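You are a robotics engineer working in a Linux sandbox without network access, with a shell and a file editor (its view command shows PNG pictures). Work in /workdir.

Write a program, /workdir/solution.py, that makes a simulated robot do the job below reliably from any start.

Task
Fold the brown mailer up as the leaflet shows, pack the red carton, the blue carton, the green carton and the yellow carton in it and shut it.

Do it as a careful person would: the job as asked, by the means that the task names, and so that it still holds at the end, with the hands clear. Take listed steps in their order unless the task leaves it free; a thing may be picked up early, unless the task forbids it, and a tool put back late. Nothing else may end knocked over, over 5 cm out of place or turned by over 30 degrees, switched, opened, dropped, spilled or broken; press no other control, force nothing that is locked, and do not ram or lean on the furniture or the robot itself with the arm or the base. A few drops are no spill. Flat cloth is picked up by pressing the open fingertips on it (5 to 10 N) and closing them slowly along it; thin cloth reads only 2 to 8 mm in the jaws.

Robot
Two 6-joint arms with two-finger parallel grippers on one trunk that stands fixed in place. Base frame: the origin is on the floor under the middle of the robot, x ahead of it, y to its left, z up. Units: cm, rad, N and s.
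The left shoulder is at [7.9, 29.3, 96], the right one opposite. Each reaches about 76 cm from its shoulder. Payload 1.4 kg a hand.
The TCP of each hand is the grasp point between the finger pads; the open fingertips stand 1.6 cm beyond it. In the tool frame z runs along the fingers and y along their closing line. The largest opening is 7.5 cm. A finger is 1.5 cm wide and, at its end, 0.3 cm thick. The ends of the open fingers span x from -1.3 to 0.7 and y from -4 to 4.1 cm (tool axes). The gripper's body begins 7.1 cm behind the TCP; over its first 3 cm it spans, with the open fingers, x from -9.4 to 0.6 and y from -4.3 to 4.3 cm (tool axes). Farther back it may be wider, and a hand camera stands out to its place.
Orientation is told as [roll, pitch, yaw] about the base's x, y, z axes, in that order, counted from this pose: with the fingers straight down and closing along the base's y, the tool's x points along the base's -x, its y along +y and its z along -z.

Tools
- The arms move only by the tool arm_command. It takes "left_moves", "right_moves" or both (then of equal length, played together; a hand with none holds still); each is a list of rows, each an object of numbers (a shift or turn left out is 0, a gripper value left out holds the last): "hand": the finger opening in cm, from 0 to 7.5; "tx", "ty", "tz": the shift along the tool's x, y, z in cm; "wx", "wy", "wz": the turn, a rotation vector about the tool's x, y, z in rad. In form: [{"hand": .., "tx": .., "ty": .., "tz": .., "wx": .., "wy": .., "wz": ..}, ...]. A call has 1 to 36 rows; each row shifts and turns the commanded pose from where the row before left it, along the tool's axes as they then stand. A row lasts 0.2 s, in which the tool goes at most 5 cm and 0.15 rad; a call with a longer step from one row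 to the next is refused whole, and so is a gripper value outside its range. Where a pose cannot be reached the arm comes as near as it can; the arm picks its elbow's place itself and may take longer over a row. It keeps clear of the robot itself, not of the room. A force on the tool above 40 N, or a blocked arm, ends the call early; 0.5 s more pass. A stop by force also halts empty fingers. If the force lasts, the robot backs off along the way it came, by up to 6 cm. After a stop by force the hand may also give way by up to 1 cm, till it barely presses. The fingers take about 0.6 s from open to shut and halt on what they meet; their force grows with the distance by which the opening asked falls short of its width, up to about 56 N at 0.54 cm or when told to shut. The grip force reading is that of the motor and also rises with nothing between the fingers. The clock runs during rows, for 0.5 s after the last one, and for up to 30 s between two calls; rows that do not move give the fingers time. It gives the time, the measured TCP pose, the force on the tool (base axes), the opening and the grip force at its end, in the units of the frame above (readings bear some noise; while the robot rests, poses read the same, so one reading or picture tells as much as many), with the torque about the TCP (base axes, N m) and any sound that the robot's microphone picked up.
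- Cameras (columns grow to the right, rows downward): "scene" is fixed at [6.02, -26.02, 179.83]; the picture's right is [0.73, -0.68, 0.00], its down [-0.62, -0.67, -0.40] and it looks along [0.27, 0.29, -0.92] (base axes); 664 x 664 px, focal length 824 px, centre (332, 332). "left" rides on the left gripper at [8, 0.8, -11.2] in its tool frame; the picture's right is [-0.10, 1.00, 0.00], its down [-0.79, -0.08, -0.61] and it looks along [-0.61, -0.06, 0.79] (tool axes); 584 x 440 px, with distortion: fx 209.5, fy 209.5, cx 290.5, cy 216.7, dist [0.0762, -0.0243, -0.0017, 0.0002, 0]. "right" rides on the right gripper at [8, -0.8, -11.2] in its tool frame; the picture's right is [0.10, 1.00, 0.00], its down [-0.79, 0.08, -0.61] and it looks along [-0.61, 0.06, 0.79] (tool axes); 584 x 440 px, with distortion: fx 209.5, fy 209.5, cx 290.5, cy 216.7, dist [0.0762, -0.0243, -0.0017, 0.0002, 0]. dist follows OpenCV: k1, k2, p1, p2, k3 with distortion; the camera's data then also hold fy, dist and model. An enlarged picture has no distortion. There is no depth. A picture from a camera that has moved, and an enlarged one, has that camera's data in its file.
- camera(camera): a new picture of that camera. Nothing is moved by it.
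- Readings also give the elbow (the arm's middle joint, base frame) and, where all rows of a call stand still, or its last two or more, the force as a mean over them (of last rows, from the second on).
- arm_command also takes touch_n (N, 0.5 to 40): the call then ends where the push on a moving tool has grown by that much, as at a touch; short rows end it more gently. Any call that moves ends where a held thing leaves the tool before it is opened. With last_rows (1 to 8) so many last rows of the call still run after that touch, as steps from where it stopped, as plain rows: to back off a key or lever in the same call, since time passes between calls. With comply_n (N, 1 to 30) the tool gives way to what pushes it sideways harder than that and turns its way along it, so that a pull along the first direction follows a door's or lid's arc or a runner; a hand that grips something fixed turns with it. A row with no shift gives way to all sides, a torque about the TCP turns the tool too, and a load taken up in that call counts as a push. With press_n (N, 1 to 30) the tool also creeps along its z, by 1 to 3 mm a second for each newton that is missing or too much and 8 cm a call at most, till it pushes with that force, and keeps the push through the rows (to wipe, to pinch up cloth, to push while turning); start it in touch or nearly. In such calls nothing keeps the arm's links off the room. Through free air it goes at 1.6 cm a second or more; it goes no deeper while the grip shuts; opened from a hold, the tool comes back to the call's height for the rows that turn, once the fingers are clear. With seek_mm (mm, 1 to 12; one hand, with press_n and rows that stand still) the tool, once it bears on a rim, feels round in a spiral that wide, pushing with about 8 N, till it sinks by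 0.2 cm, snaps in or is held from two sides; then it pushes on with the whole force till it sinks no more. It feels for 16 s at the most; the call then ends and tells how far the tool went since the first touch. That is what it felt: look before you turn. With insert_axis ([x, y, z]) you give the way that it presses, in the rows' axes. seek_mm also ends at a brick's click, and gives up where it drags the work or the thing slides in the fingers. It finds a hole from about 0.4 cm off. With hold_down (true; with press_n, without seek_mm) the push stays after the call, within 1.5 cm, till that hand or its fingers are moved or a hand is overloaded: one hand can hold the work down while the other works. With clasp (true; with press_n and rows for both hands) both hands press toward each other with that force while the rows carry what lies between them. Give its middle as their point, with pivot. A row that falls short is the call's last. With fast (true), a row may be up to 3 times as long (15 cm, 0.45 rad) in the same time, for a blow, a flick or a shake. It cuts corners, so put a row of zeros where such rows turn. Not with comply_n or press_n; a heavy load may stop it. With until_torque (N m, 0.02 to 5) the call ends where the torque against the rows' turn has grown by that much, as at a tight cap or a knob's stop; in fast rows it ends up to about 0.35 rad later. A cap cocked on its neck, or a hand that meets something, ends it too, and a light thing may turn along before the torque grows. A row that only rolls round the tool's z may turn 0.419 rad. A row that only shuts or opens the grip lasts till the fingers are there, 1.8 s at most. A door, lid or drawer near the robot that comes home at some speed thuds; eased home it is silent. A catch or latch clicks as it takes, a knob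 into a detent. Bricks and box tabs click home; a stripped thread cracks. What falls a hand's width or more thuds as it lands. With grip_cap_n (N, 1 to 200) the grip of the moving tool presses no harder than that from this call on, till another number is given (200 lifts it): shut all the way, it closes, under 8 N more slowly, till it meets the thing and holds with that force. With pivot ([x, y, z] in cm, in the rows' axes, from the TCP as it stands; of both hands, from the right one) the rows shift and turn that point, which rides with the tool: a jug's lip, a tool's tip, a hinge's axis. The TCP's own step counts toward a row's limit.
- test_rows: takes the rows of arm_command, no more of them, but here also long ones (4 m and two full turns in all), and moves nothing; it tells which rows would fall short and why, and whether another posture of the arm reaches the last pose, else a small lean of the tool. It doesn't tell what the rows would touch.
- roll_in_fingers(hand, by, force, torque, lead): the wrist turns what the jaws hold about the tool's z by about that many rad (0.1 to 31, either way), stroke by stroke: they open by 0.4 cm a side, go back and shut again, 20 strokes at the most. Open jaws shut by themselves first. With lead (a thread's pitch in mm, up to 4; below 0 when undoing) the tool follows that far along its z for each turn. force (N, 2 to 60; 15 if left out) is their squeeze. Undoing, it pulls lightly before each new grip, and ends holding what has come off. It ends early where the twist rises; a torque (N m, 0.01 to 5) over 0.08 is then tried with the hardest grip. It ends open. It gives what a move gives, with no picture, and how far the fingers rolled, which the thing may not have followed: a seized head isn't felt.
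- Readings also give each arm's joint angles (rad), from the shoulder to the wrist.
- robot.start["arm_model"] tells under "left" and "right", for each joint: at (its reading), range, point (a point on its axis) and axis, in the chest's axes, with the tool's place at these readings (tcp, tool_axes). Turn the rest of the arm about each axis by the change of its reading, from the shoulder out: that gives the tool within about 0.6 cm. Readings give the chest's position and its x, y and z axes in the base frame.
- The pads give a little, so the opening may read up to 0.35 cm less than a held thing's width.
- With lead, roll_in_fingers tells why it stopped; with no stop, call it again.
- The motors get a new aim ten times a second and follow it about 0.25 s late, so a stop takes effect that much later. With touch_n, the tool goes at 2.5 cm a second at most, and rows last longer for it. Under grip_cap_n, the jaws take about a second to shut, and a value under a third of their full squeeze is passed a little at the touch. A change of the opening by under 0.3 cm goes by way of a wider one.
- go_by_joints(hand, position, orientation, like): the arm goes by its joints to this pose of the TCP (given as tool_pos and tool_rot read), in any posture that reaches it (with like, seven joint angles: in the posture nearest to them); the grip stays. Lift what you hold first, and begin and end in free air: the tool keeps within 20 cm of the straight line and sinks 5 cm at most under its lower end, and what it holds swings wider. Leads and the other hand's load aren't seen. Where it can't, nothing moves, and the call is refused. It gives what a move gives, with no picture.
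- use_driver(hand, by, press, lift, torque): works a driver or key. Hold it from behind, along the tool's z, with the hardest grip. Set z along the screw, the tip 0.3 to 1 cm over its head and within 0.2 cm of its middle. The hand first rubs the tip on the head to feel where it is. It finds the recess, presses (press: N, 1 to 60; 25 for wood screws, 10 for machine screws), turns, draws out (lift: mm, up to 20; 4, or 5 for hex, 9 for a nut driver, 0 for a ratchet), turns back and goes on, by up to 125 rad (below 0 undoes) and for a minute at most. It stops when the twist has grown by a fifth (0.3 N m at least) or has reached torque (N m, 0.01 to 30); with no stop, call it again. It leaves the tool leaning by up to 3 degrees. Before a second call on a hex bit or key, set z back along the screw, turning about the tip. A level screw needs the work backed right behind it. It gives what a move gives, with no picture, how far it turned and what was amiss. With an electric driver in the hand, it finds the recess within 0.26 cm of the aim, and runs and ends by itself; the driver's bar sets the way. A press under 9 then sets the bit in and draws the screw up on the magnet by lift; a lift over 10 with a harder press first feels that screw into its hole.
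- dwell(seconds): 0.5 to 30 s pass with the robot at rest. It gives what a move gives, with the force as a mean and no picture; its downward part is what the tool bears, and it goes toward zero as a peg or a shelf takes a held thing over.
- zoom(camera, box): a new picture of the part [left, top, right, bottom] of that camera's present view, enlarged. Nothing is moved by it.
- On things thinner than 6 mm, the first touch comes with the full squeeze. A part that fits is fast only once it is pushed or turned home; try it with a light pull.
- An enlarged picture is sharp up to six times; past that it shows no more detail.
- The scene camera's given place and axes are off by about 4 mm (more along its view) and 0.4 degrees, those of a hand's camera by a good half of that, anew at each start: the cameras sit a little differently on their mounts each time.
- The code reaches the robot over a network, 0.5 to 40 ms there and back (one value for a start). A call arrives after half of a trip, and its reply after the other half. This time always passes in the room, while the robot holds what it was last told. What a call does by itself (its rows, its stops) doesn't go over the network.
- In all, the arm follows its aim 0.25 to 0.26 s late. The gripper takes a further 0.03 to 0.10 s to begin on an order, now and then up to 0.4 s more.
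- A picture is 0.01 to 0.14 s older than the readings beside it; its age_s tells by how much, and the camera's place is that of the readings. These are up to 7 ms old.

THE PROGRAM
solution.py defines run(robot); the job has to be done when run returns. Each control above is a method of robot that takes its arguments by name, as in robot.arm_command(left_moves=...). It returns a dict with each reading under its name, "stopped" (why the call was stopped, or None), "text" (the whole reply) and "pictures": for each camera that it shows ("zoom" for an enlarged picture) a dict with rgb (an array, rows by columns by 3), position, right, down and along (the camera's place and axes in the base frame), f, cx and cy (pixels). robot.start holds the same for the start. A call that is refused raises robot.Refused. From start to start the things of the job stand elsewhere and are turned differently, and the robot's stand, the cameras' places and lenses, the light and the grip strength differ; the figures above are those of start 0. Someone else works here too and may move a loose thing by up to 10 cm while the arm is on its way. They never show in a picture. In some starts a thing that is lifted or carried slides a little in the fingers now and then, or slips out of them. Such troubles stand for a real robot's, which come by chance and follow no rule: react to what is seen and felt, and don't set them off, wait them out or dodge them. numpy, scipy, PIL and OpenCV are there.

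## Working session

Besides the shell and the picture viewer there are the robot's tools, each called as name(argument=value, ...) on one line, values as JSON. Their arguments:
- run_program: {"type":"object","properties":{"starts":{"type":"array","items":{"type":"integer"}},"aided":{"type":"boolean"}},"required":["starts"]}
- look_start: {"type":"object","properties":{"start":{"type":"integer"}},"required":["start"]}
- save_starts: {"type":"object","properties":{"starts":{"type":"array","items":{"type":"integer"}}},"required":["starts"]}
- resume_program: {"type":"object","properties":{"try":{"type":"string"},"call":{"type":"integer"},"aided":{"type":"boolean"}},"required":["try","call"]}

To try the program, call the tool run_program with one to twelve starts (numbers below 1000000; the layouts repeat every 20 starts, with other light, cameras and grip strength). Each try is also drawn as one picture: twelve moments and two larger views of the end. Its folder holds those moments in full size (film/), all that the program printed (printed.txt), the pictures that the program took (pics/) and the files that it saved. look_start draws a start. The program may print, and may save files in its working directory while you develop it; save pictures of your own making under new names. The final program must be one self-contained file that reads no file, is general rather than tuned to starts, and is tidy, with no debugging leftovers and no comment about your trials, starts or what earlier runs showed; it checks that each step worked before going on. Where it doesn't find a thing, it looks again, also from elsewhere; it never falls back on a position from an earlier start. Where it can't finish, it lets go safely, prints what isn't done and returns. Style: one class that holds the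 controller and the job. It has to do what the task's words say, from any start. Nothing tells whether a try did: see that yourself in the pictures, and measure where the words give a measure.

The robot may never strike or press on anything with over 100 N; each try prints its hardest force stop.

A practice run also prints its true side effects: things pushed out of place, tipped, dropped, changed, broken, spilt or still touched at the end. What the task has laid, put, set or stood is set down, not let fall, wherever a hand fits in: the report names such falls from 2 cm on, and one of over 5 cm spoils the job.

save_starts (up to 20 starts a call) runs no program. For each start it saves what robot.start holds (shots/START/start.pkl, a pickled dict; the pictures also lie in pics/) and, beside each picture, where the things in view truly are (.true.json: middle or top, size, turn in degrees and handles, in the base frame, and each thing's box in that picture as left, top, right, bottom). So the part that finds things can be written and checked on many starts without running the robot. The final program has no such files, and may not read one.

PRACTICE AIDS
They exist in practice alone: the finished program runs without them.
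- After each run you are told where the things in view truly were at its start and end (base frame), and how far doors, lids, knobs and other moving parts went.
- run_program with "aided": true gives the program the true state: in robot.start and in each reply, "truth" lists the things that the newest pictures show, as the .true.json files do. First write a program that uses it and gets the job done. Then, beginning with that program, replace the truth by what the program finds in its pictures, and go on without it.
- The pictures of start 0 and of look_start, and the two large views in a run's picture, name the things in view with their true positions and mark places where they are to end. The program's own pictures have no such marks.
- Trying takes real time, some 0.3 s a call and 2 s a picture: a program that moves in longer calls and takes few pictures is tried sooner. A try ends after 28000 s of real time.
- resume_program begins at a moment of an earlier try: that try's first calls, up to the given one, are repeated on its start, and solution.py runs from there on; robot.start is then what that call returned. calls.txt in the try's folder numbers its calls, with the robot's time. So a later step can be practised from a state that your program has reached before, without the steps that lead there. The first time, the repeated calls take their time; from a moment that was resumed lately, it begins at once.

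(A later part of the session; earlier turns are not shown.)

```bash
cd /workdir && cat src/e_pack.py src/c_see.py
```

```text
    # ------------------------------------------------------------------ cartons

    def obstacles(self, but):
        """Blocks that a hand must keep out of: robot, leaflet, mailer and all cartons but one."""
        blocks = [BEAM] + [Block(vec(self.leaflet + 10 + z / 4, 0, 0), vec(20, 200, z + 5)) for z in range(0, 30, 5)]
        blocks += [carton for colour, carton in self.cartons.items() if colour != but]
        if self.fold['back'] > 45:
            lid = self.box + (HALF_U - 0.4) * vec(cos(self.box[2]), sin(self.box[2]), 0)
            blocks += [Block(self.box, vec(11.5, 19, 6.3)), Block(lid, vec(2.5, 25.5, 15)), Block(lid, vec(3.5, 16, 21))]
        return blocks

    def room(self, s, way, colour):
        """How far a hand at a waypoint is from everything but one carton."""
        p, R, grip, _ = self.to_base(s, way)
        points = p + hand_points(grip) @ R.T
        return min(gap(points, block) for block in self.obstacles(colour))

    def route(self, s, start, goal, colour):
        """Waypoints that take a hand to a goal, round the side of the mailer if need be."""
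        def room(ways):
            return min(self.room(s, between(a, b, part), colour)
                       for a, b in zip([start] + ways, ways) for part in (0.2, 0.4, 0.6, 0.8, 1))
        routes = [[goal]] + [[way._replace(p=vec(way.p[0], max(way.p[1], v), way.p[2])) for way in (start, goal)] + [goal]
                             for v in (17, 20, 23, 26)]
        return max(routes, key=lambda ways: min(room(ways), 0.8))

    def grasps(self, s, colour, carton, packing):
        """The grasps by which a hand can take a carton, best first.  Only some will do for packing."""
        middle = self.to_box(s, frame(carton.pose)[0]).p + max(carton.size[2] - 1.15, 0.8) * Z
        yaw = s * (carton.pose[2] - self.box[2])
        if packing:
            choices = product((0,), (20, 12, 28, 35), (0, 180))
        else:
            choices = product((0, 12, -12, 24, -24), (15, 30, 40, 46), (0, 180, 90, 270))
        for skew, lean, side in choices:
            across = carton.size[0 if side % 180 else 1]
            if across > 6 and abs(skew) > 15:
                continue
            R = turn(z=yaw + side + skew) @ stance(ahead=lean)
            for grip in (min(across + 2.6, 7.5), across + 1.2):
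                way = Way(middle, R, grip)
                if self.room(s, way, colour) > 0.3 and self.strain(s, way) < (2 if packing else 5):
                    yield way
                    break

    def pick(self, s, colour, grasp):
        """Grasps a carton and lifts it a little."""
        above = grasp._replace(p=grasp.p + 5 * Z)
        self.approach(s, *self.route(s, self.aim(s)._replace(grip=7.5), above, colour))
        misfit, seen = self.see_carton(s, colour, self.cartons[colour])
        moved, doubt = seen.pose - self.cartons[colour].pose if seen else None, 1 if misfit < 0.2 else 3.5
        if not seen or np.linalg.norm(moved[:2]) > doubt or abs(sin(moved[2])) > 0.12 * doubt:
            raise InterruptedError(f'the {colour} carton is not where it was')
        if doubt == 1:
            grasp = grasp._replace(p=self.to_box(s, frame(seen.pose)[0]).p + grasp.p[2] * Z)
        self.go(s, grasp, step=1.2)
        self.go(s, Way(grip=0), wait=0.8, grip_cap_n=25)
        if self.width(s) < 1.5:
            raise InterruptedError(f'the fingers missed the {colour} carton')
        self.arm[s].holds = colour
        lifted = Way(grasp.p + 3 * Z, grasp.R, self.width(s))
        self.go(s, Way(lifted.p), step=1.2, carrying=True)
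        return lifted

    def bring(self, s, colour, start, goal, *onward):
        """Carries a carton low over the table to a goal, and on through further waypoints."""
        ways = [Way(way.p, way.R) for way in (*self.route(s, start, goal._replace(grip=start.grip), colour), *onward)]
        self.go(s, *ways, step=2.5, carrying=True)

    def put_down(self, s, way):
        """Sets the held carton down and opens the fingers a little."""
        self.go(s, Way(way.p, way.R), step=0.7, carrying=True)
        self.go(s, Way(grip=min(self.width(s) + 0.85, 7.5)), wait=0.4, grip_cap_n=200)
        self.arm[s].holds, self.arm[s].trail = None, []

    def shift_carton(self, colour, spots):
        """Moves a carton to the first of some spots where it can be picked up well for packing."""
        carton = self.cartons[colour]
        for s in self.hands_for(colour):
            grasp = next(self.grasps(s, colour, carton, False), None)
            for spot, spin in product(spots if grasp else (), (0, -30, 30, -60, 60, -90, 90)):
                there = Block(vec(*spot, carton.pose[2] + s * spin), carton.size)
                place = Way(self.to_box(s, frame(there.pose)[0]).p + (grasp.p[2] + 0.1) * Z,
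                            turn(z=spin) @ grasp.R, grasp.grip)
                if (min(gap(block_points(there), block) for block in self.obstacles(colour)) > 1
                        and self.room(s, place, colour) > 0.3 and self.strain(s, place) < 3
                        and any(self.grasps(s, colour, there, True))):
                    self.bring(s, colour, self.pick(s, colour, grasp), place._replace(p=place.p + 3 * Z))
                    self.arm[s].way_out = [Way(place.p + 7 * Z)]
                    self.put_down(s, place)
                    self.cartons[colour] = there
                    return True
        return False

    def hands_for(self, colour):
        """Both hands, the one on a carton's side of the mailer first."""
        return SIDES if self.to_box(LEFT, frame(self.cartons[colour].pose)[0]).p[1] > 0 else SIDES[::-1]

    def first_place(self, work):
        """Where the back wall is raised: short of the work place, and askew, if the leaflet leaves the hand no room."""
        x = np.clip(self.leaflet - 27.5, 32, work[0])
        return vec(x, work[1], np.copysign(4 * max(x + 27.5 - self.leaflet, 0), self.box[2]))

    def in_the_way(self, block, work):
        """Whether the blank would meet a block on its way to a work place, or the hands there."""
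        points = block_points(block)
        first = self.first_place(work)
        poses = (self.box + first) / 2, first, (first + work) / 2, work
        blocks = [Block(pose, size) for pose in poses for size in (vec(10.6, 41.2, 3), vec(19, 26.5, 3))]
        return min(gap(points, other) for other in blocks + [Block(work, vec(7, 45, 3))]) < 0.5

    def choose_work_place(self):
        """Picks where to fold: well on the table, square to the robot and, if possible, clear of the cartons."""
        nearest = max(37.0, self.box[0] - 4.5)
        places = [vec(min(x, self.leaflet - 19), y, 0) for x in (nearest, nearest + 1.5)
                  for y in np.linspace(self.table[0, 1] + 17.5, self.table[1, 1] - 17.5, 15)]
        self.work = min(places, key=lambda place: place[0] + 0.05 * place[1] ** 2 + 0.1 * abs(place[1] - self.box[1])
                        + 4 * sum(self.in_the_way(carton, place) for carton in self.cartons.values()))

    def clear_away(self, colour):
        """Moves a carton out of the work place, to the nearest free spot."""
        carton, (origin, axes) = self.cartons[colour], frame(self.box)
        blank = [(origin + panel.outline @ axes.T)[:, :2].astype('f4') for panel in PANELS.values()]
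        spots = [vec(x, y) for x, y in product(*[np.arange(low + 2.5, high - 2.4, 1.0) for low, high in self.table.T])
                 if max(cv2.pointPolygonTest(outline, (x, y), True) for outline in blank) < -4
                 and not self.in_the_way(Block(vec(x, y, 0), vec(6, 6, 2)), self.work)]
        return self.shift_carton(colour, sorted(spots, key=lambda spot: np.linalg.norm(spot - carton.pose[:2]))[:60])

    def is_packed(self, carton):
        u, v, _ = self.to_box(LEFT, frame(carton.pose)[0]).p
        return abs(u) < 4.8 and abs(v) < 7.5

    def pack(self, colour):
        """Puts a carton in the next free quarter of the box, or first where it is easier to take."""
        carton = self.cartons[colour]
        for s in self.hands_for(colour):
            grasp = next(self.grasps(s, colour, carton, True), None)
            if grasp:
                break
        else:
            s = self.hands_for(colour)[0]
            spots = [self.to_base(s, Way(vec(u, v, 0))).p[:2] for v in (16, 18) for u in (0, -3, 3, 12)]
            if not self.shift_carton(colour, spots):
                raise RuntimeError(f'the {colour} carton cannot be reached')
            return
        others = [self.to_box(s, frame(other.pose)[0]).p[:2] for name, other in self.cartons.items() if name != colour]
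        u, v, ahead = max(((2.2, 3.4, 16), (-1.8, 3.4, 2), (2.2, -3.4, 16), (-1.8, -3.4, 2)),
                          key=lambda slot: min([2.5] + [np.linalg.norm(other - slot[:2]) for other in others]))
        lean = np.degrees(np.arccos(-grasp.R[2, 2]))
        level, R, low = stance(-90, 0, lean), stance(-90, ahead, lean), grasp.p[2]
        beside, over = Way(vec(-1.5, 15.5, low + 7.3), level), Way(vec(min(u, -0.3), v, low + 7.3), R)
        self.bring(s, colour, self.pick(s, colour, grasp), Way(vec(-1.5, 16.5, low + 3), level), beside, over)
        self.arm[s].way_out = [Way(vec(u, v, low) + 4 * turn(y=-ahead) @ Z), over, beside]
        self.settle(s, Way(vec(u - 0.03 * ahead, v, low + 2.9)), step=1.2, carrying=True)
        self.put_down(s, Way(vec(u, v, low + CARD + 0.35), R))
        self.cartons[colour] = Block(vec(*self.to_base(s, Way(vec(u, v, 0))).p[:2], self.box[2] + 90), carton.size)


    # ------------------------------------------------------------------ seeing

    def solids(self):
        """The corners of the robot's convex parts."""
        parts = [corners(vec(5, y, 82.9), vec(11.8, 6, 3)) for y in range(-36, 37, 12)]
        for s in SIDES:
            p, R = self.hand_pose(s)
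            parts += [p + part @ R.T for part in hand_parts(self.width(s))]
            _, shoulder, elbow, wrist, hand, _ = forward(self.arm[s], self.read_joints(s))[2]
            parts += [np.r_[corners(a, 3.6), corners(b, 3.6)]
                      for a, b in ((shoulder, elbow), (elbow + 5 * Z, wrist), (wrist, hand))]
        return parts

    def camera(self, eye):
        """A camera as it really stands, and its axes as the robot gives them."""
        if eye == SCENE:
            return self.scene, self.given_scene.R
        arm = self.arm[eye]
        return mounted(arm.lens, *self.hand_pose(eye), arm.fit), self.read_pose(eye)[1] @ arm.lens.R

    def view(self, eye, points=None):
        """Takes a picture: the whole one, or an enlarged one of the part that holds some points."""
        camera, given = self.camera(eye)
        if points is None:
            picture = self.robot.camera(camera=NAME[eye])['pictures'][NAME[eye]]
        else:
            pixels = project(camera, points)
            low = np.clip(pixels.min(0), 0, camera.size - 80)
            box = np.r_[low, np.clip(pixels.max(0), low + 80, camera.size)].astype(int).tolist()
            picture = self.robot.zoom(camera=NAME[eye], box=box)['pictures']['zoom']
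        taken = camera_of(picture)
        return view_of(picture, self.grey[eye], taken._replace(p=camera.p, R=camera.R @ given.T @ taken.R), self.solids())

    def state(self):
        return np.r_[self.box, list(self.fold.values())]

    def eyes(self):
        """The scene camera and those of the hands that are not at work."""
        return [SCENE] + [s for s in SIDES if not self.arm[s].way_out]

    def mailer_views(self, margin):
        origins, axes = shape_of(self.state())
        points = origins[EDGES.panel] + np.einsum('nij,nj->ni', axes[EDGES.panel], EDGES.point)
        return [self.view(eye, np.vstack([corners(point, vec(margin, margin, 1)) for point in points[::8]]))
                for eye in self.eyes()]

    def is_latched(self, hinge):
        return hinge[1] in self.latched and hinge[0] != 'wing'

    def slack(self):
        """How far the mailer's x, y, yaw and hinges are likely to have moved since the last look."""
        def play(hinge):
            if self.is_latched(hinge):
                return 0.3
            return 3 if abs(self.fold[hinge]) > 3 or hinge == 'lid' else 0.7
        return np.r_[1.5, 1.5, 5, list(map(play, HINGES))]

    def look(self, *hinges):
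        """Finds how the mailer lies and is folded.  The named hinges may be far from where they are thought to be."""
        def adopt(*fits):
            _, matched, state = max(fits, key=lambda fit: fit[0])
            self.box, self.fold = state[:3], dict(zip(HINGES, state[3:]))
            return matched
        expected, slack = self.state(), self.slack()
        hinges = [hinge for hinge in hinges if not self.is_latched(hinge)]
        if adopt(fit_mailer(self.mailer_views(3), expected, slack, hinges)) > 0.72:
            return
        loose = [hinge for hinge, play in zip(HINGES, slack[3:]) if play > 1 or hinge in hinges]
        for spot in (None, vec(-4, 27, 22), vec(4, 20, 30)):
            for s in self.eyes()[1:] if spot is not None else ():
                self.go(s, Way(spot))
            views = self.mailer_views(14)
            adopt(*[fit_mailer(views, start, slack, hinges) for start in (expected, search_pose(views, expected, 12, 40))])
            views = self.mailer_views(3)
            if adopt(*[fit_mailer(views, self.state(), slack, scan) for scan in (hinges, loose)]) > 0.55:
                return
        raise InterruptedError('the mailer cannot be made out')

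    def park(self, s, x=26, y=44, z=23):
        """Takes a hand out to its side of the robot."""
        self.go(s, self.to_box(s, vec(x, s * y, TABLE + z))._replace(grip=7.5))

    def find_blank(self, camera_slack=(0, 0)):
        """Finds the flat blank; with some slack, also corrects the scene camera's place by it."""
        flat = np.zeros(len(HINGES))
        for spot in ((26, 44, 23), (16, 52, 30), (36, 40, 30), (30, 30, 34)):
            for s in SIDES:
                self.park(s, *spot)
            view = self.view(SCENE, corners(vec(41, 0, TABLE), vec(32, 40, 0)))
            state = search_pose([view], np.r_[34, 0, 0, flat], 24, 50)
            state, (view,), ((matched, seen),) = fit_edges(
                [view], state, np.r_[30, 30, 90, flat], camera_slack, (2, 1.4, 1, 0.6, 0.4, 0.4))
            if matched > max(0.8 * seen, 70):
                self.box, self.scene = state[:3], view.camera
                self.grey[SCENE] *= table_colour(view, state)
                self.note_table()
                return self.find_leaflet(view)
        raise RuntimeError('the mailer was not found')

    def note_table(self):
        """Notes the area in which the blank and the cartons lie."""
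        origin, axes = frame(self.box)
        points = np.vstack([origin + EDGES.point @ axes.T, *map(block_points, self.cartons.values())])[:, :2]
        self.table = np.array([points.min(0), points.max(0)])

    def find_leaflet(self, view):
        """Finds the foot of the leaflet, where the table beyond the blank turns white."""
        x, y = np.meshgrid(self.table[1, 0] + np.arange(-1, 16, 0.25), self.box[1] + np.arange(-15, 16))
        light = sample(view, view.light, np.dstack([x, y, np.full_like(x, TABLE)]))
        rise = np.median(np.nan_to_num(light[:, 4:] - light[:, :-4]), axis=0)
        self.leaflet = x[0, np.argmax(rise > 0.2) + 3]

    def viewpoint(self, s, target, distance, *angles):
        """The waypoint from which a hand's camera looks past the fingers at a point."""
        mirror = vec(1, s, 1)
        R = mirror[:, None] * stance(*angles) * mirror
        return self.to_box(s, target - R @ (distance * vec(-0.25, 0, 0.97) + self.arm[s].lens.p), R)._replace(grip=7.5)

    def calibrate(self, s):
        """Learns where a hand really is from pictures of the flat blank, taken in many postures."""
        arm, sightings = self.arm[s], []
        target = self.to_base(s, Way(vec(5, 1, 0))).p
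        for distance, *angles in POSTURES:
            way = self.viewpoint(s, target, distance, *angles)
            way = next((raised for raised in (way._replace(p=way.p + up * Z) for up in range(0, 13, 2))
                        if raised.p[2] > 8 and self.room(s, raised, None) > 3.5), None)
            if way is None or self.strain(s, way) > 25:
                continue
            self.go(s, way, wait=0.4)
            _, (view,), ((matched, seen),) = fit_edges(
                [self.view(s)], self.state(), 0 * self.state(), (2, 6), (4, 3, 2, 1.4, 1, 0.6, 0.4, 0.4))
            if matched > max(0.85 * seen, 70):
                sightings.append((self.read_joints(s), view.camera))
                arm.fit = fit_arm(arm, sightings)
                self.grey[s] *= table_colour(view, self.state()) ** (1 / len(sightings))
        self.go(s, Way(self.aim(s).p + 6 * Z))
        return len(sightings) >= 9

    def survey(self):
        """Finds the blank, calibrates both hands on it, and finds the cartons."""
        self.find_blank((0.5, 0.5))
        for s in SIDES:
            for _ in range(3):
                before, enough = self.box, self.calibrate(s)
                self.find_blank()
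                if enough and np.abs(self.box - before).max() < 0.4:
                    break
                self.arm[s].fit[:] = 0
            else:
                raise RuntimeError(f'the {NAME[s]} hand could not be calibrated')
        self.find_cartons()
        self.note_table()
        self.choose_work_place()

    def carton_area(self):
        return self.table + vec(-1, 1)[:, None] * vec(10, 20)

    def find_cartons(self, colours=COLOURS):
        """Finds cartons with the scene camera; the hands look from several places for those that are hidden."""
        def is_clear(misfit, carton):
            return misfit < 0.15 or misfit < 0.5 and self.is_packed(carton)
        area = self.carton_area()
        best = {colour: self.see_carton(SCENE, colour, self.cartons.get(colour)) for colour in colours}
        for spot, eye in [(None, SCENE), *product((None, vec(0, 3, 0), vec(10, 16, 0), vec(-2, 16, 0)), SIDES)]:
            missing = [colour for colour in colours if not is_clear(*best[colour])]
            if not missing:
                break
            if spot is not None:
                target = vec(max(self.box[0], 35), self.box[1], TABLE) + spot * vec(1, eye, 1)
                self.approach(eye, self.viewpoint(eye, target, 40, -60, 15, 15))
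            elif eye != SCENE:
                self.withdraw(eye)
            wide = self.view(eye, corners(vec(*area.mean(0), TABLE), vec(*np.ptp(area, axis=0) / 2, 0)))
            for colour in missing:
                found = self.see_carton(eye, colour, fit_carton(wide, colour, area)[1])
                best[colour] = min(best[colour], found, key=lambda pair: pair[0])
            if spot is not None:
                self.withdraw(eye)
        for colour, (misfit, carton) in best.items():
            if misfit > 0.7:
                raise RuntimeError(f'the {colour} carton was not found')
            self.cartons[colour] = carton

    def see_carton(self, eye, colour, guess):
        """Takes a close look at where a carton should be.  Gives the misfit and the block that is seen."""
        if guess is None:
            return np.inf, None
        view = self.view(eye, corners(frame(guess.pose)[0] + Z, vec(6, 6, 2)))
        return fit_carton(view, colour, self.carton_area())
```

```bash
cd /workdir && cat dev/sum.py dev/ed.py; sed -n '/MARK 7/,$p' runs/074_start6/log.txt | cut -c1-170 | head -90
```

```text
"sum.py RUN [start..] : one compact summary per try"
import sys,re,glob
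for f in sorted(glob.glob('/workdir/runs/%s_*/log.txt'%sys.argv[1]),key=lambda f:int(re.search(r'start(\d+)',f)[1])):
    n=re.search(r'start(\d+)',f)[1]
    if sys.argv[2:] and n not in sys.argv[2:]: continue
    o=[]
    for l in open(f):
        if l.startswith('== MARK'): o.append('|%s@%s'%(l.split()[2],l.split()[4]))
        elif l.startswith('  look') and '[' in l:
            H=re.findall(r'\[(\w+)=(-?\d+)\]',l); H=H[:1] if H[0][1] in('89','90','91') and len(H)==3 else H
            for h,a in H:
                e=re.search(r' %s([+-]\d+\??)'%h,l.split('|')[-1])
                if a not in('0','-0'): o.append('%s%s'%(h,a)+('(%s)'%e[1] if e and abs(int(e[1].strip('?')))>3 else ''))
        elif 'GUARD' in l or 'WIDE' in l: o.append('<'+' '.join(l.split()).replace('WIDE look','W')[:70]+'>')
        elif '!!' in l:
            if 'thud' in l: o.append('THUD')
        elif l.startswith('  CAL'):
            w=l.split()
            if max(map(float,w[4].split(',')[:3]))>.12 or int(w[2])<10: o.append('<CAL %s %s %s>'%(w[1],w[2],w[4]))
        elif re.match(r'[a-z]|FAILED R|\w*Error|Stopped|The mailer',l): o.append('{'+re.sub(r'stopped in row \d+ |the |\(the read.*|; the comm.*|approached as far as the arm can: ','',l.strip())[:110]+'}')
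        elif l.startswith('END'): o.append('END '+' '.join(re.findall(r'box \S+|\b(?:Lid|T|[LR]w)=\S+',l)))
    p=[]
    for x in o:
        if x[0]=='{' and x in p: x='{"}'
        p.append(x)
    print('##',n,*p)
def ed(f,*pairs):
    f='/workdir/src/'+f+'.py'; s=open(f).read()
    for a,b in zip(pairs[::2],pairs[1::2]):
        assert a in s,('missing',a); s=s.replace(a,b)
    open(f,'w').write(s)
def fn(f,name,new):
    "replace a whole function/method"
    import re
    f='/workdir/src/'+f+'.py'; s=open(f).read(); m=re.search(r'^( *)def '+name+r'\(',s,re.M); ind=len(m.group(1))
    e=re.search(r'\n\n+(?= {0,%d}\S|\Z)'%ind,s[m.start():]); end=m.start()+e.start() if e else len(s)
    open(f,'w').write(s[:m.start()]+new.strip('\n')+s[end:] if new else s[:m.start()]+s[m.start()+e.end():])
== MARK 7 call 614 t 897.0 box 36.6,1.1,0.0/0 F=86 B=87 Lfe=89 Lbe=89 Lo=90 Lt=79 Li=100 Rfe=89 Rbe=89 Ro=90 Rt=80 Ri=99
-- folding the tuck
615 902 approach r @6.0,16.5,11.7 e0.3,0.5,-0.0 F-3,-1,2 w5.01  box 36.6,1.1,0.0/0
616 903 take_lid r @5.8,6.2,8.0 e-0.4,0.2,-0.1 F1,0,2 w5.01  box 36.6,1.1,0.0/0
617 905 pinch r @5.8,6.2,8.0 e0.0,0.1,-0.1 F0,1,2 w0.22  box 36.7,1.2,0.0/1
618 906 carry r @5.8,6.2,8.0 e0.2,0.1,-0.0 F-4,-1,1 w0.22  box 37.4,0.8,0.0/0
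619 906 hold_lid r @5.8,6.2,8.0 e0.2,0.3,-0.1 F-1,-3,12 w0.22  box 37.3,0.7,0.0/0
  look 620 37.3,0.8,-0.4 | err -0.0,0.1,-0.4
622 911 approach l @9.4,6.0,22.3 e0.6,-0.0,-0.1 F-3,2,-2 w0.01  box 37.3,0.7,0.0/0
623 912 curl l @9.2,2.0,18.9 e-0.1,0.4,-0.1 F-1,1,1 w0.01  box 37.3,0.7,0.0/0
624 920 curl l @4.9,2.0,15.4 e2.4,0.0,0.8 F5,3,10 w4.14  box 36.9,0.4,3.0/0 Lid=2 T=30
625 921 curl l @5.8,2.0,18.4 e0.8,0.3,0.1 F-3,2,-2 w2.96  box 36.9,0.5,2.0/0 T=18
626 922 withdraw l @6.1,2.0,22.4 e0.5,0.0,0.1 F-4,2,-2 w2.97  box 37.0,0.5,2.0/0 T=14
627 926 withdraw l @-0.2,24.0,14.0 e0.2,0.4,-0.1 F-0,0,1 w7.44  box 37.0,0.5,1.0/0
  look 628 37.0,0.6,1.2 [T=32] | err -0.0,0.1,0.2 T+18
  GUARD 628  T 60>32(14)
630 932 approach l @11.0,6.0,21.8 e0.3,0.2,0.2 F-3,1,-1 w0.00  box 37.0,0.6,1.0/0
631 933 curl l @10.4,2.0,18.5 e-0.2,0.4,-0.0 F0,1,1 w0.00  box 37.0,0.6,1.0/0
632 940 curl l @5.9,2.0,15.4 e2.0,-0.1,1.0 F4,2,12 w4.20  box 36.9,0.5,2.0/0 T=36
633 942 curl l @7.1,2.0,18.3 e0.5,0.2,0.0 F-3,3,-2 w3.00  box 36.9,0.5,2.0/0 T=19
634 943 withdraw l @7.8,2.0,22.2 e0.4,0.2,0.1 F-4,3,-2 w3.03  box 36.9,0.5,2.0/0
635 948 withdraw l @0.5,24.0,14.0 e0.1,0.5,-0.1 F-2,-1,1 w7.48  box 37.0,0.5,2.0/0
  look 636 37.0,0.6,1.4 [T=28] | err -0.0,0.1,-0.6 T+10
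638 953 approach l @10.3,6.0,22.0 e0.2,0.3,0.1 F-4,2,-2 w0.03  box 37.0,0.5,1.0/0 Lid=-0
639 954 curl l @9.8,2.0,18.7 e-0.2,0.4,-0.2 F-1,-0,1 w0.03  box 37.0,0.5,1.0/0
640 961 curl l @5.2,2.0,13.7 e-0.2,0.5,-0.4 F-2,1,4 w3.32  box 36.9,0.5,1.0/1 T=141
641 963 curl l @6.5,2.0,18.4 e0.3,0.5,-0.0 F-1,-0,0 w2.95  box 37.0,0.5,1.0/2 T=81
642 964 withdraw l @7.0,2.0,22.3 e0.5,0.1,0.2 F-4,2,-2 w2.95  box 37.0,0.5,1.0/2
643 969 withdraw l @0.6,24.0,14.0 e0.1,0.4,-0.2 F-2,-1,1 w7.47  box 37.0,0.6,1.0/1
  look 644 37.0,0.6,0.2 [T=86] | err -0.0,0.0,-0.8 T+5
-- folding the left wing
646 971 withdraw r @5.8,6.0,8.0 e0.1,0.3,-0.0 F-2,-0,1 w0.21  box 37.1,0.5,1.0/1
647 972 withdraw r @5.8,6.0,8.0 e0.0,0.3,-0.0 F0,-0,1 w4.01  box 37.1,0.5,1.0/0
648 974 withdraw r @6.0,16.5,11.7 e0.4,0.2,-0.1 F-4,-2,2 w4.01  box 37.1,0.5,1.0/0
649 978 withdraw r @-0.1,24.0,14.0 e0.3,0.2,0.2 F-4,-1,0 w7.49  box 37.1,0.5,1.0/0
  look 650 37.0,0.5,0.2 | err -0.1,0.0,-0.8
653 983 approach r @-5.3,2.5,7.6 e-0.6,0.6,-0.2 F-1,1,1 w3.99  box 37.1,0.5,1.0/0
654 984 hold_front r @-5.3,2.5,3.6 e-0.1,0.6,-0.2 F0,-0,3 w3.99  box 37.1,0.5,1.0/0
655 986 pinch r @-5.3,2.5,3.6 e0.1,0.5,-0.1 F-1,-1,2 w0.25  box 37.2,0.6,1.0/0
656 986 carry r @-5.3,2.5,3.6 e0.0,0.5,-0.1 F-1,3,2 w0.25  box 37.2,0.7,0.0/0
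657 987 hold_front r @-5.3,2.5,3.6 e0.2,0.4,-0.2 F-1,3,20 w0.25  box 37.3,0.7,0.0/0
  look 658 37.2,0.8,-0.4 | err -0.1,0.1,-0.4
660 992 approach l @8.3,16.7,10.5 e0.2,0.4,-0.2 F-4,-3,1 w0.00  box 37.3,0.7,0.0/0
661 993 curl l @8.3,10.8,9.5 e-0.2,0.4,-0.1 F3,1,-1 w0.00  box 37.3,0.7,0.0/0
662 1000 curl l @5.4,4.8,9.6 e-0.1,0.2,-0.0 F-3,2,1 w1.21  box 37.5,0.6,-1.0/0 Lw=165
663 1002 curl l @5.2,10.2,9.7 e0.2,0.5,-0.3 F-3,-1,0 w2.59  box 37.5,0.6,-1.0/0 Lw=95
664 1003 withdraw l @5.2,14.2,9.7 e0.5,0.3,-0.1 F-3,-2,0 w2.59  box 37.5,0.6,-1.0/0 B=90
665 1007 withdraw l @-0.1,24.0,14.0 e0.3,0.2,0.1 F-5,-1,-0 w7.46  box 37.5,0.7,-1.0/0
  look 666 37.5,0.7,-1.1 [Lw=94] | err -0.0,0.0,-0.1
-- folding the right wing
668 1010 withdraw r @-5.7,2.5,3.6 e0.2,0.4,-0.1 F1,1,-0 w0.25  box 37.5,0.7,-1.0/0
669 1011 withdraw r @-5.7,2.5,3.6 e0.3,0.3,-0.0 F-1,1,-1 w3.95  box 37.5,0.7,-1.0/0
670 1012 withdraw r @-5.3,2.5,7.6 e0.3,0.2,-0.0 F1,-0,-2 w3.95  box 37.5,0.7,-1.0/0
671 1015 withdraw r @0.5,24.0,14.0 e0.2,0.4,-0.2 F-4,0,-0 w7.45  box 37.5,0.7,-1.0/0
  look 672 37.4,0.7,-1.4 | err -0.1,-0.0,-0.4
675 1021 approach l @-5.3,2.5,7.6 e-0.6,0.5,-0.5 F-3,2,1 w3.95  box 37.5,0.7,-1.0/0
676 1022 hold_front l @-5.3,2.5,3.6 e-0.5,0.5,-0.3 F-0,1,1 w3.95  box 37.5,0.7,-1.0/0
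677 1023 pinch l @-5.3,2.5,3.6 e-0.1,0.3,-0.1 F1,-1,2 w0.25  box 37.4,0.7,-1.0/0
678 1024 carry l @-5.3,2.5,3.6 e-0.0,0.2,-0.1 F3,-1,-3 w0.25  box 37.2,0.9,0.0/0
679 1025 hold_front l @-5.3,2.5,3.6 e0.1,0.5,-0.1 F1,-2,12 w0.25  box 37.1,1.0,1.0/0
  look 680 37.1,1.0,0.3 | err -0.0,0.0,-0.7
682 1030 approach r @7.8,16.7,10.6 e0.2,0.5,-0.1 F-4,-2,2 w0.00  box 37.1,1.0,1.0/0
683 1031 curl r @7.8,10.8,9.6 e-0.3,0.4,-0.1 F3,1,-2 w0.00  box 37.1,1.0,1.0/0
684 1038 curl r @4.9,4.8,9.7 e0.0,0.3,-0.1 F-3,2,1 w1.25  box 37.2,1.1,1.0/0 Rw=161
685 1040 curl r @4.7,10.2,9.7 e-0.0,0.4,0.0 F-4,-2,2 w2.64  box 37.2,1.1,1.0/0 Rw=92
686 1042 withdraw r @4.7,14.2,9.7 e0.4,0.3,0.1 F-3,-2,2 w2.64  box 37.2,1.1,1.0/0
687 1045 withdraw r @-0.1,24.0,14.0 e0.5,0.2,0.1 F-5,-0,-1 w7.53  box 37.2,1.1,1.0/0
  look 688 37.2,1.2,0.8 [Rw=94] | err 0.0,0.1,-0.2
== MARK 8 call 689 t 1045.2 box 37.2,1.1,1.0/0 F=87 B=90 T=81 Lfe=89 Lbe=89 Lo=90 Lt=80 Li=100 Lw=95 Rfe=89 Rbe=89 Ro=90 Rt=81 Ri=98 Rw=92
-- shutting the lid
690 1048 withdraw l @-5.4,2.3,3.6 e-0.1,0.4,-0.1 F-2,1,-2 w0.25  box 37.2,1.1,1.0/0
691 1049 withdraw l @-5.4,2.3,3.6 e0.1,0.3,0.0 F1,-1,0 w3.98  box 37.2,1.1,1.0/0
692 1050 withdraw l @-5.3,2.5,7.6 e0.4,0.1,-0.1 F0,-1,-3 w3.98  box 37.2,1.1,1.0/0
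693 1054 withdraw l @0.3,24.0,14.0 e0.1,0.3,-0.1 F-3,-0,0 w7.50  box 37.2,1.1,1.0/0
  look 694 37.1,1.2,0.9 | err -0.1,0.1,-0.1
697 1058 approach r @8.8,-0.0,2.2 e-0.7,0.6,0.0 F-2,1,2 w0.00  box 37.2,1.1,1.0/0
698 1059 tuck_in r @6.0,-0.0,2.2 e-0.3,0.4,-0.2 F4,-0,-3 w0.00  box 37.0,1.1,1.0/0
699 1063 approach l @4.6,-1.5,19.8 e-0.5,0.7,-0.0 F-5,0,-1 w4.99 STRAIN6 box 37.0,1.1,1.0/0
700 1065 tuck_in l @4.6,-1.5,14.8 e-0.0,0.3,0.3 F-2,-1,3 w5.02 STRAIN5 box 37.0,1.1,1.0/0 Lid=4 T=85
701 1067 tuck_in l @2.3,-1.5,13.8 e0.2,0.1,0.2 F2,-1,2 w4.93 STRAIN14 box 36.9,1.1,1.0/0 Lid=6 T=96
702 1068 tuck_in l @2.3,-1.5,13.8 e0.1,0.2,0.1 F-1,1,1 w4.93 STRAIN14 box 36.9,1.1,1.0/0
  look 703 36.9,1.2,1.2 | err 0.0,0.1,0.2
704 1070 tuck_in l @1.2,-1.5,12.9 e-0.1,0.4,-0.2 F5,-2,2 w4.94  box 36.2,1.5,0.0/0 Lid=12 T=113
705 1071 tuck_in l @1.2,-1.5,12.9 e0.1,0.4,-0.2 F-3,2,1 w4.93  box 36.2,1.5,0.0/0
706 1071 tuck_in l @1.2,-1.5,12.9 e0.0,0.4,-0.3 F5,-2,2 w4.93  box 36.2,1.5,0.0/0 T=115
  look 707 36.2,1.6,-0.2 | err 0.0,0.1,-0.2 B-8 Lid+11 T-20
  GUARD 707  T 92>95(115)
708 1074 tuck_in l @0.6,-1.5,11.9 e0.5,0.2,-0.3 F6,-2,1 w4.12  box 34.6,1.8,-2.0/0 Lid=4 T=135
709 1075 tuck_in l @0.6,-1.5,11.9 e0.1,0.4,-0.2 F-2,2,1 w4.57  box 33.9,1.8,-1.0/0 Lid=-1 T=129
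710 1076 tuck_in l @0.6,-1.5,11.9 e-0.1,0.5,-0.2 F4,-3,1 w4.32  box 32.3,1.9,0.0/7
```

```bash
cd /workdir && for n in 3 1; do sed -n '/-- shutting/,$p' runs/074_start$n/log.txt | grep -v withdraw | cut -c1-150 | head -60; echo; done
```

```text
-- shutting the lid
  look 576 38.4,6.6,1.1 | err -0.2,-0.0,-0.9
579 847 approach r @8.8,0.0,2.2 e-0.4,-0.0,0.1 F-5,2,2 w0.00  box 38.6,6.6,2.0/0
580 848 tuck_in r @6.0,-0.0,2.2 e-0.1,0.1,-0.3 F5,-2,-2 w0.00  box 38.4,6.6,1.0/0
581 852 approach l @4.8,-1.5,20.1 e-0.1,0.2,-0.2 F-5,0,-2 w5.37 STRAIN11 box 38.4,6.6,1.0/0
582 854 tuck_in l @4.8,-1.5,15.1 e-0.2,0.1,0.2 F0,0,3 w5.42 STRAIN7 box 38.4,6.6,1.0/0 Lid=4
583 855 tuck_in l @2.3,-1.5,13.8 e-0.4,0.0,-0.0 F8,-1,2 w5.41 STRAIN12 box 38.4,6.6,1.0/0 Lid=10 T=90
584 856 tuck_in l @2.3,-1.5,13.8 e-0.4,0.0,-0.2 F1,-1,2 w5.41 STRAIN12 box 38.4,6.6,1.0/0
585 857 tuck_in l @2.3,-1.5,13.8 e-0.1,0.2,-0.2 F-3,1,1 w5.43 STRAIN12 box 38.4,6.6,1.0/0 T=93
  look 586 38.3,6.6,0.8 | err -0.1,-0.0,-0.2
587 859 tuck_in l @0.7,-1.5,12.7 e0.7,-0.1,-0.2 F3,-2,4 w4.72  box 38.2,6.6,1.0/0 Lid=14 T=114
588 860 tuck_in l @0.7,-1.5,12.7 e0.6,-0.1,-0.3 F4,-3,2 w4.72  box 38.2,6.6,1.0/0
589 861 tuck_in l @0.7,-1.5,12.7 e0.5,-0.2,-0.1 F6,-2,4 w4.72  box 38.2,6.6,1.0/0
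  look 590 38.0,6.6,0.2 | err -0.2,-0.0,-0.8 T-7
591 863 tuck_in l @-0.4,-1.5,11.5 e-0.4,0.1,0.0 F-3,3,2 w4.36  box 36.6,6.8,0.0/0 Lid=24 T=123
592 864 tuck_in l @-0.4,-1.5,11.5 e-0.3,0.1,0.0 F-1,1,4 w4.36  box 36.6,6.8,0.0/0
593 865 tuck_in l @-0.4,-1.5,11.5 e-0.2,0.1,0.0 F-0,1,4 w4.36  box 36.6,6.8,0.0/0
  look 594 36.5,6.8,-0.6 | err -0.2,0.0,-0.6 B-7 Lid+9 T-15
  GUARD 594  T 102>111(125)
shutting the lid: the lid does not come down
  look 602 36.3,6.8,-0.1 [Lid=10] [T=77] | err -0.2,0.0,-0.1 Lid+3?
605 886 approach r @8.7,0.0,2.2 e-0.1,0.0,0.2 F-3,1,3 w0.00  box 36.5,6.8,0.0/0
606 887 tuck_in r @6.0,0.0,2.2 e-0.1,0.0,-0.3 F4,-2,-3 w0.00  box 36.4,6.8,0.0/0
607 891 approach l @3.1,-1.5,19.7 e-0.1,0.0,-0.4 F-5,1,-2 w5.16  box 36.4,6.8,0.0/0
608 893 tuck_in l @3.1,-1.5,14.7 e-0.3,0.1,0.1 F-1,-1,2 w5.17  box 36.4,6.8,0.0/0 T=83
609 894 tuck_in l @2.2,-1.5,13.8 e0.1,0.3,-0.2 F-0,0,3 w5.17 STRAIN10 box 36.4,6.8,0.0/0 Lid=14 T=92
  look 610 36.3,6.8,-0.7 | err -0.1,0.0,-0.7
611 896 tuck_in l @0.6,-1.5,12.6 e-0.1,0.1,-0.0 F4,-3,2 w4.69  box 36.4,6.8,0.0/0 Lid=25 T=99
  look 612 36.2,6.8,-0.4 | err -0.2,0.0,-0.4
613 899 tuck_in l @-0.8,-1.5,11.2 e0.1,0.3,-0.0 F2,-3,3 w4.25  box 36.1,6.8,-1.0/0 Lid=36 T=112
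  look 614 36.0,6.9,-1.2 | err -0.1,-0.0,-0.2
617 904 tuck_in l @-1.5,-1.5,10.1 e0.1,0.3,0.1 F0,-0,3 w4.25  box 36.1,6.9,-1.0/0 Lid=45
  look 618 36.0,6.9,-1.2 | err -0.1,0.0,-0.2
619 905 tuck_in l @-1.8,-1.5,9.3 e0.1,0.3,-0.0 F1,-1,3 w3.79  box 36.1,6.9,-1.0/0 Lid=53 T=120
620 906 tuck_in l @-2.1,-1.5,8.4 e0.1,0.4,-0.1 F2,-1,2 w3.79  box 36.1,6.9,-1.0/0 Lid=61
621 907 tuck_in l @-2.5,-1.5,7.5 e0.2,0.4,-0.1 F-0,-0,2 w3.79  box 36.1,6.8,-1.0/0 Lid=67
622 912 tuck_in l @-4.2,-1.5,7.0 e1.1,-0.1,0.2 F-1,0,3 w5.79  box 35.9,6.8,-1.0/0 Lid=77 T=97
  look 626 35.3,6.9,-1.8 [Lid=48] [T=72] | err -0.3,0.2,0.2 Lid+3 T-3?
  look 631 35.4,6.7,-1.9 | err -0.2,-0.0,0.1
634 928 approach r @8.5,0.0,2.2 e-0.6,-0.2,0.3 F-3,2,2 w0.00  box 35.6,6.7,-2.0/0
635 929 tuck_in r @6.0,-0.0,2.2 e-0.1,0.0,-0.3 F4,-2,-3 w0.00  box 35.4,6.7,-2.0/0
636 934 approach l @-2.0,-1.5,16.7 e0.3,-0.0,-0.1 F-2,1,-1 w5.26  box 35.4,6.7,-2.0/0
637 935 tuck_in l @-2.0,-1.5,11.7 e-0.2,0.4,-0.1 F-1,-0,3 w5.27  box 35.4,6.7,-2.0/0 T=79
638 937 tuck_in l @-2.0,-1.5,10.7 e0.8,-0.0,0.0 F-4,1,0 w5.29  box 35.5,6.6,-2.0/0 T=97
639 937 tuck_in l @-2.0,-1.5,10.7 e0.4,-0.0,0.0 F-4,1,1 w5.27  box 35.5,6.6,-2.0/0 T=88
640 938 tuck_in l @-2.0,-1.5,10.7 e0.1,0.1,-0.1 F-4,2,-0 w5.27  box 35.5,6.6,-2.0/0 Lid=47 T=83
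  look 641 35.3,6.7,-2.2 | err -0.2,0.1,-0.2 T-6
642 939 tuck_in l @-1.7,-1.5,10.5 e-0.4,0.3,-0.2 F2,-2,1 w4.69  box 35.5,6.7,-2.0/0 Lid=52
643 940 tuck_in l @-1.7,-1.5,10.5 e-0.1,0.4,-0.2 F2,-2,1 w4.69  box 35.6,6.7,-2.0/0 T=90
644 941 tuck_in l @-1.7,-1.5,10.5 e0.0,0.4,-0.2 F2,-1,0 w4.69  box 35.6,6.7,-2.0/0 T=93
  look 645 35.5,6.7,-3.1 | err -0.1,0.0,-0.1
648 946 tuck_in l @-1.6,-1.5,10.2 e0.1,0.2,-0.1 F1,-1,1 w4.34  box 35.9,6.6,-2.0/0 T=101
  look 649 35.8,6.6,-2.8 | err -0.1,-0.0,-0.8
650 947 tuck_in l @-1.7,-1.5,10.0 e0.1,0.2,-0.1 F0,1,2 w4.34  box 36.2,6.4,-2.0/0 T=108
  look 651 36.1,6.4,-2.7 | err -0.1,-0.0,-0.7
654 951 tuck_in l @-1.9,-1.5,9.2 e-0.1,0.2,-0.1 F-1,-2,1 w3.87  box 36.5,6.2,-2.0/0 Lid=60 T=112
655 952 tuck_in l @-1.9,-1.5,9.2 e0.1,0.2,-0.1 F-4,2,0 w3.87  box 36.5,6.2,-2.0/0 T=116
656 953 tuck_in l @-2.2,-1.5,8.3 e0.1,0.3,-0.1 F-1,-1,1 w3.87  box 36.6,6.2,-2.0/0 Lid=67
657 953 tuck_in l @-2.2,-1.5,8.3 e0.3,0.2,-0.0 F-1,-2,2 w3.87  box 36.6,6.2,-2.0/0 T=121
658 954 tuck_in l @-2.5,-1.5,7.4 e0.4,0.2,0.1 F-1,0,1 w3.85  box 36.5,6.2,-2.0/0 Lid=69

-- shutting the lid
  look 561 37.1,2.7,1.5 | err -0.1,0.1,-0.5
564 842 approach r @8.7,-0.0,2.2 e-0.5,0.4,0.0 F-4,1,3 w0.02  box 37.2,2.6,2.0/0
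565 843 tuck_in r @6.0,0.0,2.2 e-0.2,0.1,-0.1 F4,-1,-2 w0.02  box 37.0,2.7,2.0/0
566 847 approach l @4.7,-1.5,20.1 e-0.3,0.3,0.2 F-6,1,-1 w5.44 STRAIN7 box 37.0,2.7,2.0/0
567 848 tuck_in l @4.7,-1.5,15.1 e-0.3,-0.0,0.2 F-6,2,-0 w5.44  box 37.0,2.7,2.0/0 Lid=3 T=67
568 850 tuck_in l @2.2,-1.5,13.8 e-0.5,0.1,0.0 F7,-2,2 w5.49 STRAIN8 box 37.0,2.7,2.0/0 Lid=11 T=85
569 850 tuck_in l @2.2,-1.5,13.8 e-0.4,0.1,-0.0 F-3,-0,1 w5.48 STRAIN8 box 37.0,2.7,2.0/0
570 851 tuck_in l @2.2,-1.5,13.8 e-0.3,0.1,-0.1 F5,-2,2 w5.48 STRAIN8 box 37.0,2.7,2.0/0 T=89
  look 571 36.9,2.7,1.3 | err -0.1,-0.0,-0.7 T-6
572 853 tuck_in l @0.6,-1.5,12.7 e0.2,-0.1,-0.2 F4,-2,5 w4.73  box 36.6,2.6,2.0/0 Lid=19 T=111
573 854 tuck_in l @0.6,-1.5,12.7 e0.4,-0.1,-0.3 F-1,1,2 w4.73  box 36.6,2.6,2.0/0 T=114
574 855 tuck_in l @0.6,-1.5,12.7 e0.3,-0.1,-0.3 F1,-1,3 w4.70  box 36.6,2.6,2.0/0
  look 575 36.5,2.7,1.4 | err -0.1,0.1,-0.6 Lid+7
576 857 tuck_in l @-0.1,-1.5,11.6 e-0.0,-0.0,-0.1 F3,-1,4 w4.32  box 36.3,2.7,1.0/0 Lid=29 T=116
  look 577 36.3,2.7,0.6 | err -0.0,-0.0,-0.4 B-5 Lid+8 T-14
  GUARD 577  T 102>103(116)
578 858 tuck_in l @-0.8,-1.5,10.5 e-0.0,0.1,-0.1 F2,-1,5 w4.31  box 36.3,2.7,1.0/0 Lid=40
  look 579 36.2,2.7,0.6 | err -0.1,-0.0,-0.4 Lid+8 T-8
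582 862 tuck_in l @-1.3,-1.5,9.6 e0.2,0.1,0.0 F2,-2,3 w3.83  box 36.3,2.7,1.0/0 Lid=46 T=125
583 863 tuck_in l @-1.3,-1.5,9.6 e0.2,0.1,0.0 F-4,3,1 w3.83  box 36.3,2.7,1.0/0
584 864 tuck_in l @-1.7,-1.5,8.8 e0.1,0.1,0.0 F0,-2,2 w3.88  box 36.3,2.7,1.0/0 Lid=54
585 865 tuck_in l @-2.1,-1.5,7.9 e0.2,0.2,0.1 F-1,-1,4 w3.88  box 36.3,2.7,1.0/0 Lid=60
586 865 tuck_in l @-2.1,-1.5,7.9 e0.2,0.1,0.1 F0,-2,2 w3.88  box 36.3,2.7,1.0/0
587 866 tuck_in l @-2.1,-1.5,7.9 e0.3,0.1,0.2 F1,0,0 w3.88  box 36.3,2.7,1.0/0
588 871 tuck_in l @-4.0,-1.5,7.2 e1.4,-0.5,0.5 F1,3,5 w6.34  box 35.3,2.4,1.0/0 T=107
  look 592 34.6,2.5,-0.2 [Lid=35] [T=71] | err -0.2,0.1,-0.2 Lid+3 T-2?
  look 597 34.6,2.5,-0.2 | err -0.2,0.1,-0.2
600 887 approach r @8.7,-0.0,2.2 e-0.3,-0.1,0.1 F-4,1,2 w0.01  box 34.8,2.4,0.0/0
601 888 tuck_in r @6.0,0.0,2.2 e-0.1,0.1,0.0 F3,-1,-3 w0.01  box 34.6,2.5,0.0/0
602 892 approach l @-0.3,-1.5,18.2 e-0.2,-0.2,-0.2 F-3,1,-0 w5.27  box 34.6,2.5,0.0/0
603 894 tuck_in l @-0.3,-1.5,13.2 e-0.6,0.0,-0.0 F-0,1,3 w5.27  box 34.6,2.5,0.0/0 T=76
604 896 tuck_in l @-0.5,-1.5,12.2 e0.4,-0.4,-0.1 F-5,2,0 w5.28  box 34.6,2.4,0.0/0 Lid=34 T=90
605 896 tuck_in l @-0.5,-1.5,12.2 e0.2,-0.3,-0.1 F2,-2,1 w5.28  box 34.6,2.4,0.0/0 T=87
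606 897 tuck_in l @-0.5,-1.5,12.2 e0.1,-0.3,-0.1 F-0,-1,0 w5.27  box 34.6,2.4,0.0/0
  look 607 34.3,2.4,-0.6 | err -0.3,0.0,-0.6
608 898 tuck_in l @-0.5,-1.5,11.8 e-0.4,-0.1,-0.1 F2,-2,1 w4.69  box 34.6,2.5,-1.0/0 Lid=39
609 899 tuck_in l @-0.5,-1.5,11.8 e-0.1,-0.0,-0.1 F2,-1,1 w4.69  box 34.6,2.5,-1.0/0 T=92
610 900 tuck_in l @-0.5,-1.5,11.8 e-0.0,-0.1,-0.2 F3,-2,2 w4.70  box 34.6,2.5,-1.0/0 T=95
  look 611 34.3,2.4,-1.2 | err -0.3,-0.1,-0.2
612 902 tuck_in l @-0.9,-1.5,11.2 e0.1,-0.0,-0.0 F2,-2,2 w4.36  box 34.5,2.5,-1.0/0 Lid=43 T=103
  look 613 34.2,2.5,-1.2 | err -0.3,-0.0,-0.2
614 903 tuck_in l @-1.9,-1.5,9.8 e0.1,-0.1,0.0 F1,-1,1 w4.36  box 34.5,2.5,-1.0/0 Lid=55
  GUARD lost
  WIDE look 615 7
  look 615 34.4,2.5,-1.6 | err -0.1,-0.0,-0.6 F+8
622 911 tuck_in l @-1.9,-1.5,9.2 e-0.3,-0.1,-0.0 F-0,-2,3 w3.83  box 34.6,2.4,-1.0/0 Lid=59 T=110
623 912 tuck_in l @-1.9,-1.5,9.2 e0.0,-0.1,0.1 F-1,-3,1 w3.83  box 34.6,2.3,-1.0/0 T=115
624 913 tuck_in l @-2.2,-1.5,8.3 e0.1,-0.0,0.1 F-1,-3,0 w3.87  box 34.6,2.3,-1.0/0 Lid=62
625 914 tuck_in l @-2.6,-1.5,7.4 e0.2,-0.0,0.2 F-2,0,4 w3.87  box 34.6,2.3,-1.0/0 Lid=66 T=118
626 914 tuck_in l @-2.6,-1.5,7.4 e0.3,-0.0,0.2 F-3,-0,4 w3.87  box 34.6,2.3,-1.0/0
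627 915 tuck_in l @-2.6,-1.5,7.4 e0.3,-0.0,0.2 F-4,2,3 w3.87  box 34.6,2.3,-1.0/0
628 920 tuck_in l @-4.2,-1.5,7.0 e0.7,-0.4,0.1 F-0,1,2 w5.67  box 33.8,2.3,0.0/0 Lid=80 T=97
  look 632 33.7,2.4,-0.8 [Lid=71] [T=94] | err -0.1,0.1,-0.8 Lid+4 T-7?
  look 637 33.7,2.4,-0.9 | err -0.1,0.1,-0.9
640 937 approach l @-2.0,-1.5,14.0 e-0.3,-0.1,0.2 F-4,4,0 w0.00  box 33.8,2.3,0.0/0
641 938 press_lid l @-1.8,-1.5,9.7 e-0.5,0.2,0.2 F-1,-1,2 w0.00  box 33.8,2.3,0.0/0
642 945 press_lid l @-2.8,-1.5,5.9 e-0.2,0.1,-0.3 F2,-2,10 w0.00  box 33.8,2.3,0.0/0 Lid=91 T=88
  look 646 33.7,2.3,-0.9 [Lid=93] [T=89] | err -0.1,-0.0,-0.9
== MARK 9 call 648 t 950.1 box 33.8,2.3,0.0/0 F=86 B=91 Lid=91 T=88 Lfe=89 Lbe=90 Lo=90 Lt=81 Li=98 Lw=96 Rfe=89 Rbe=90 Ro=90 Rt=80 Ri=99 Rw=89
```

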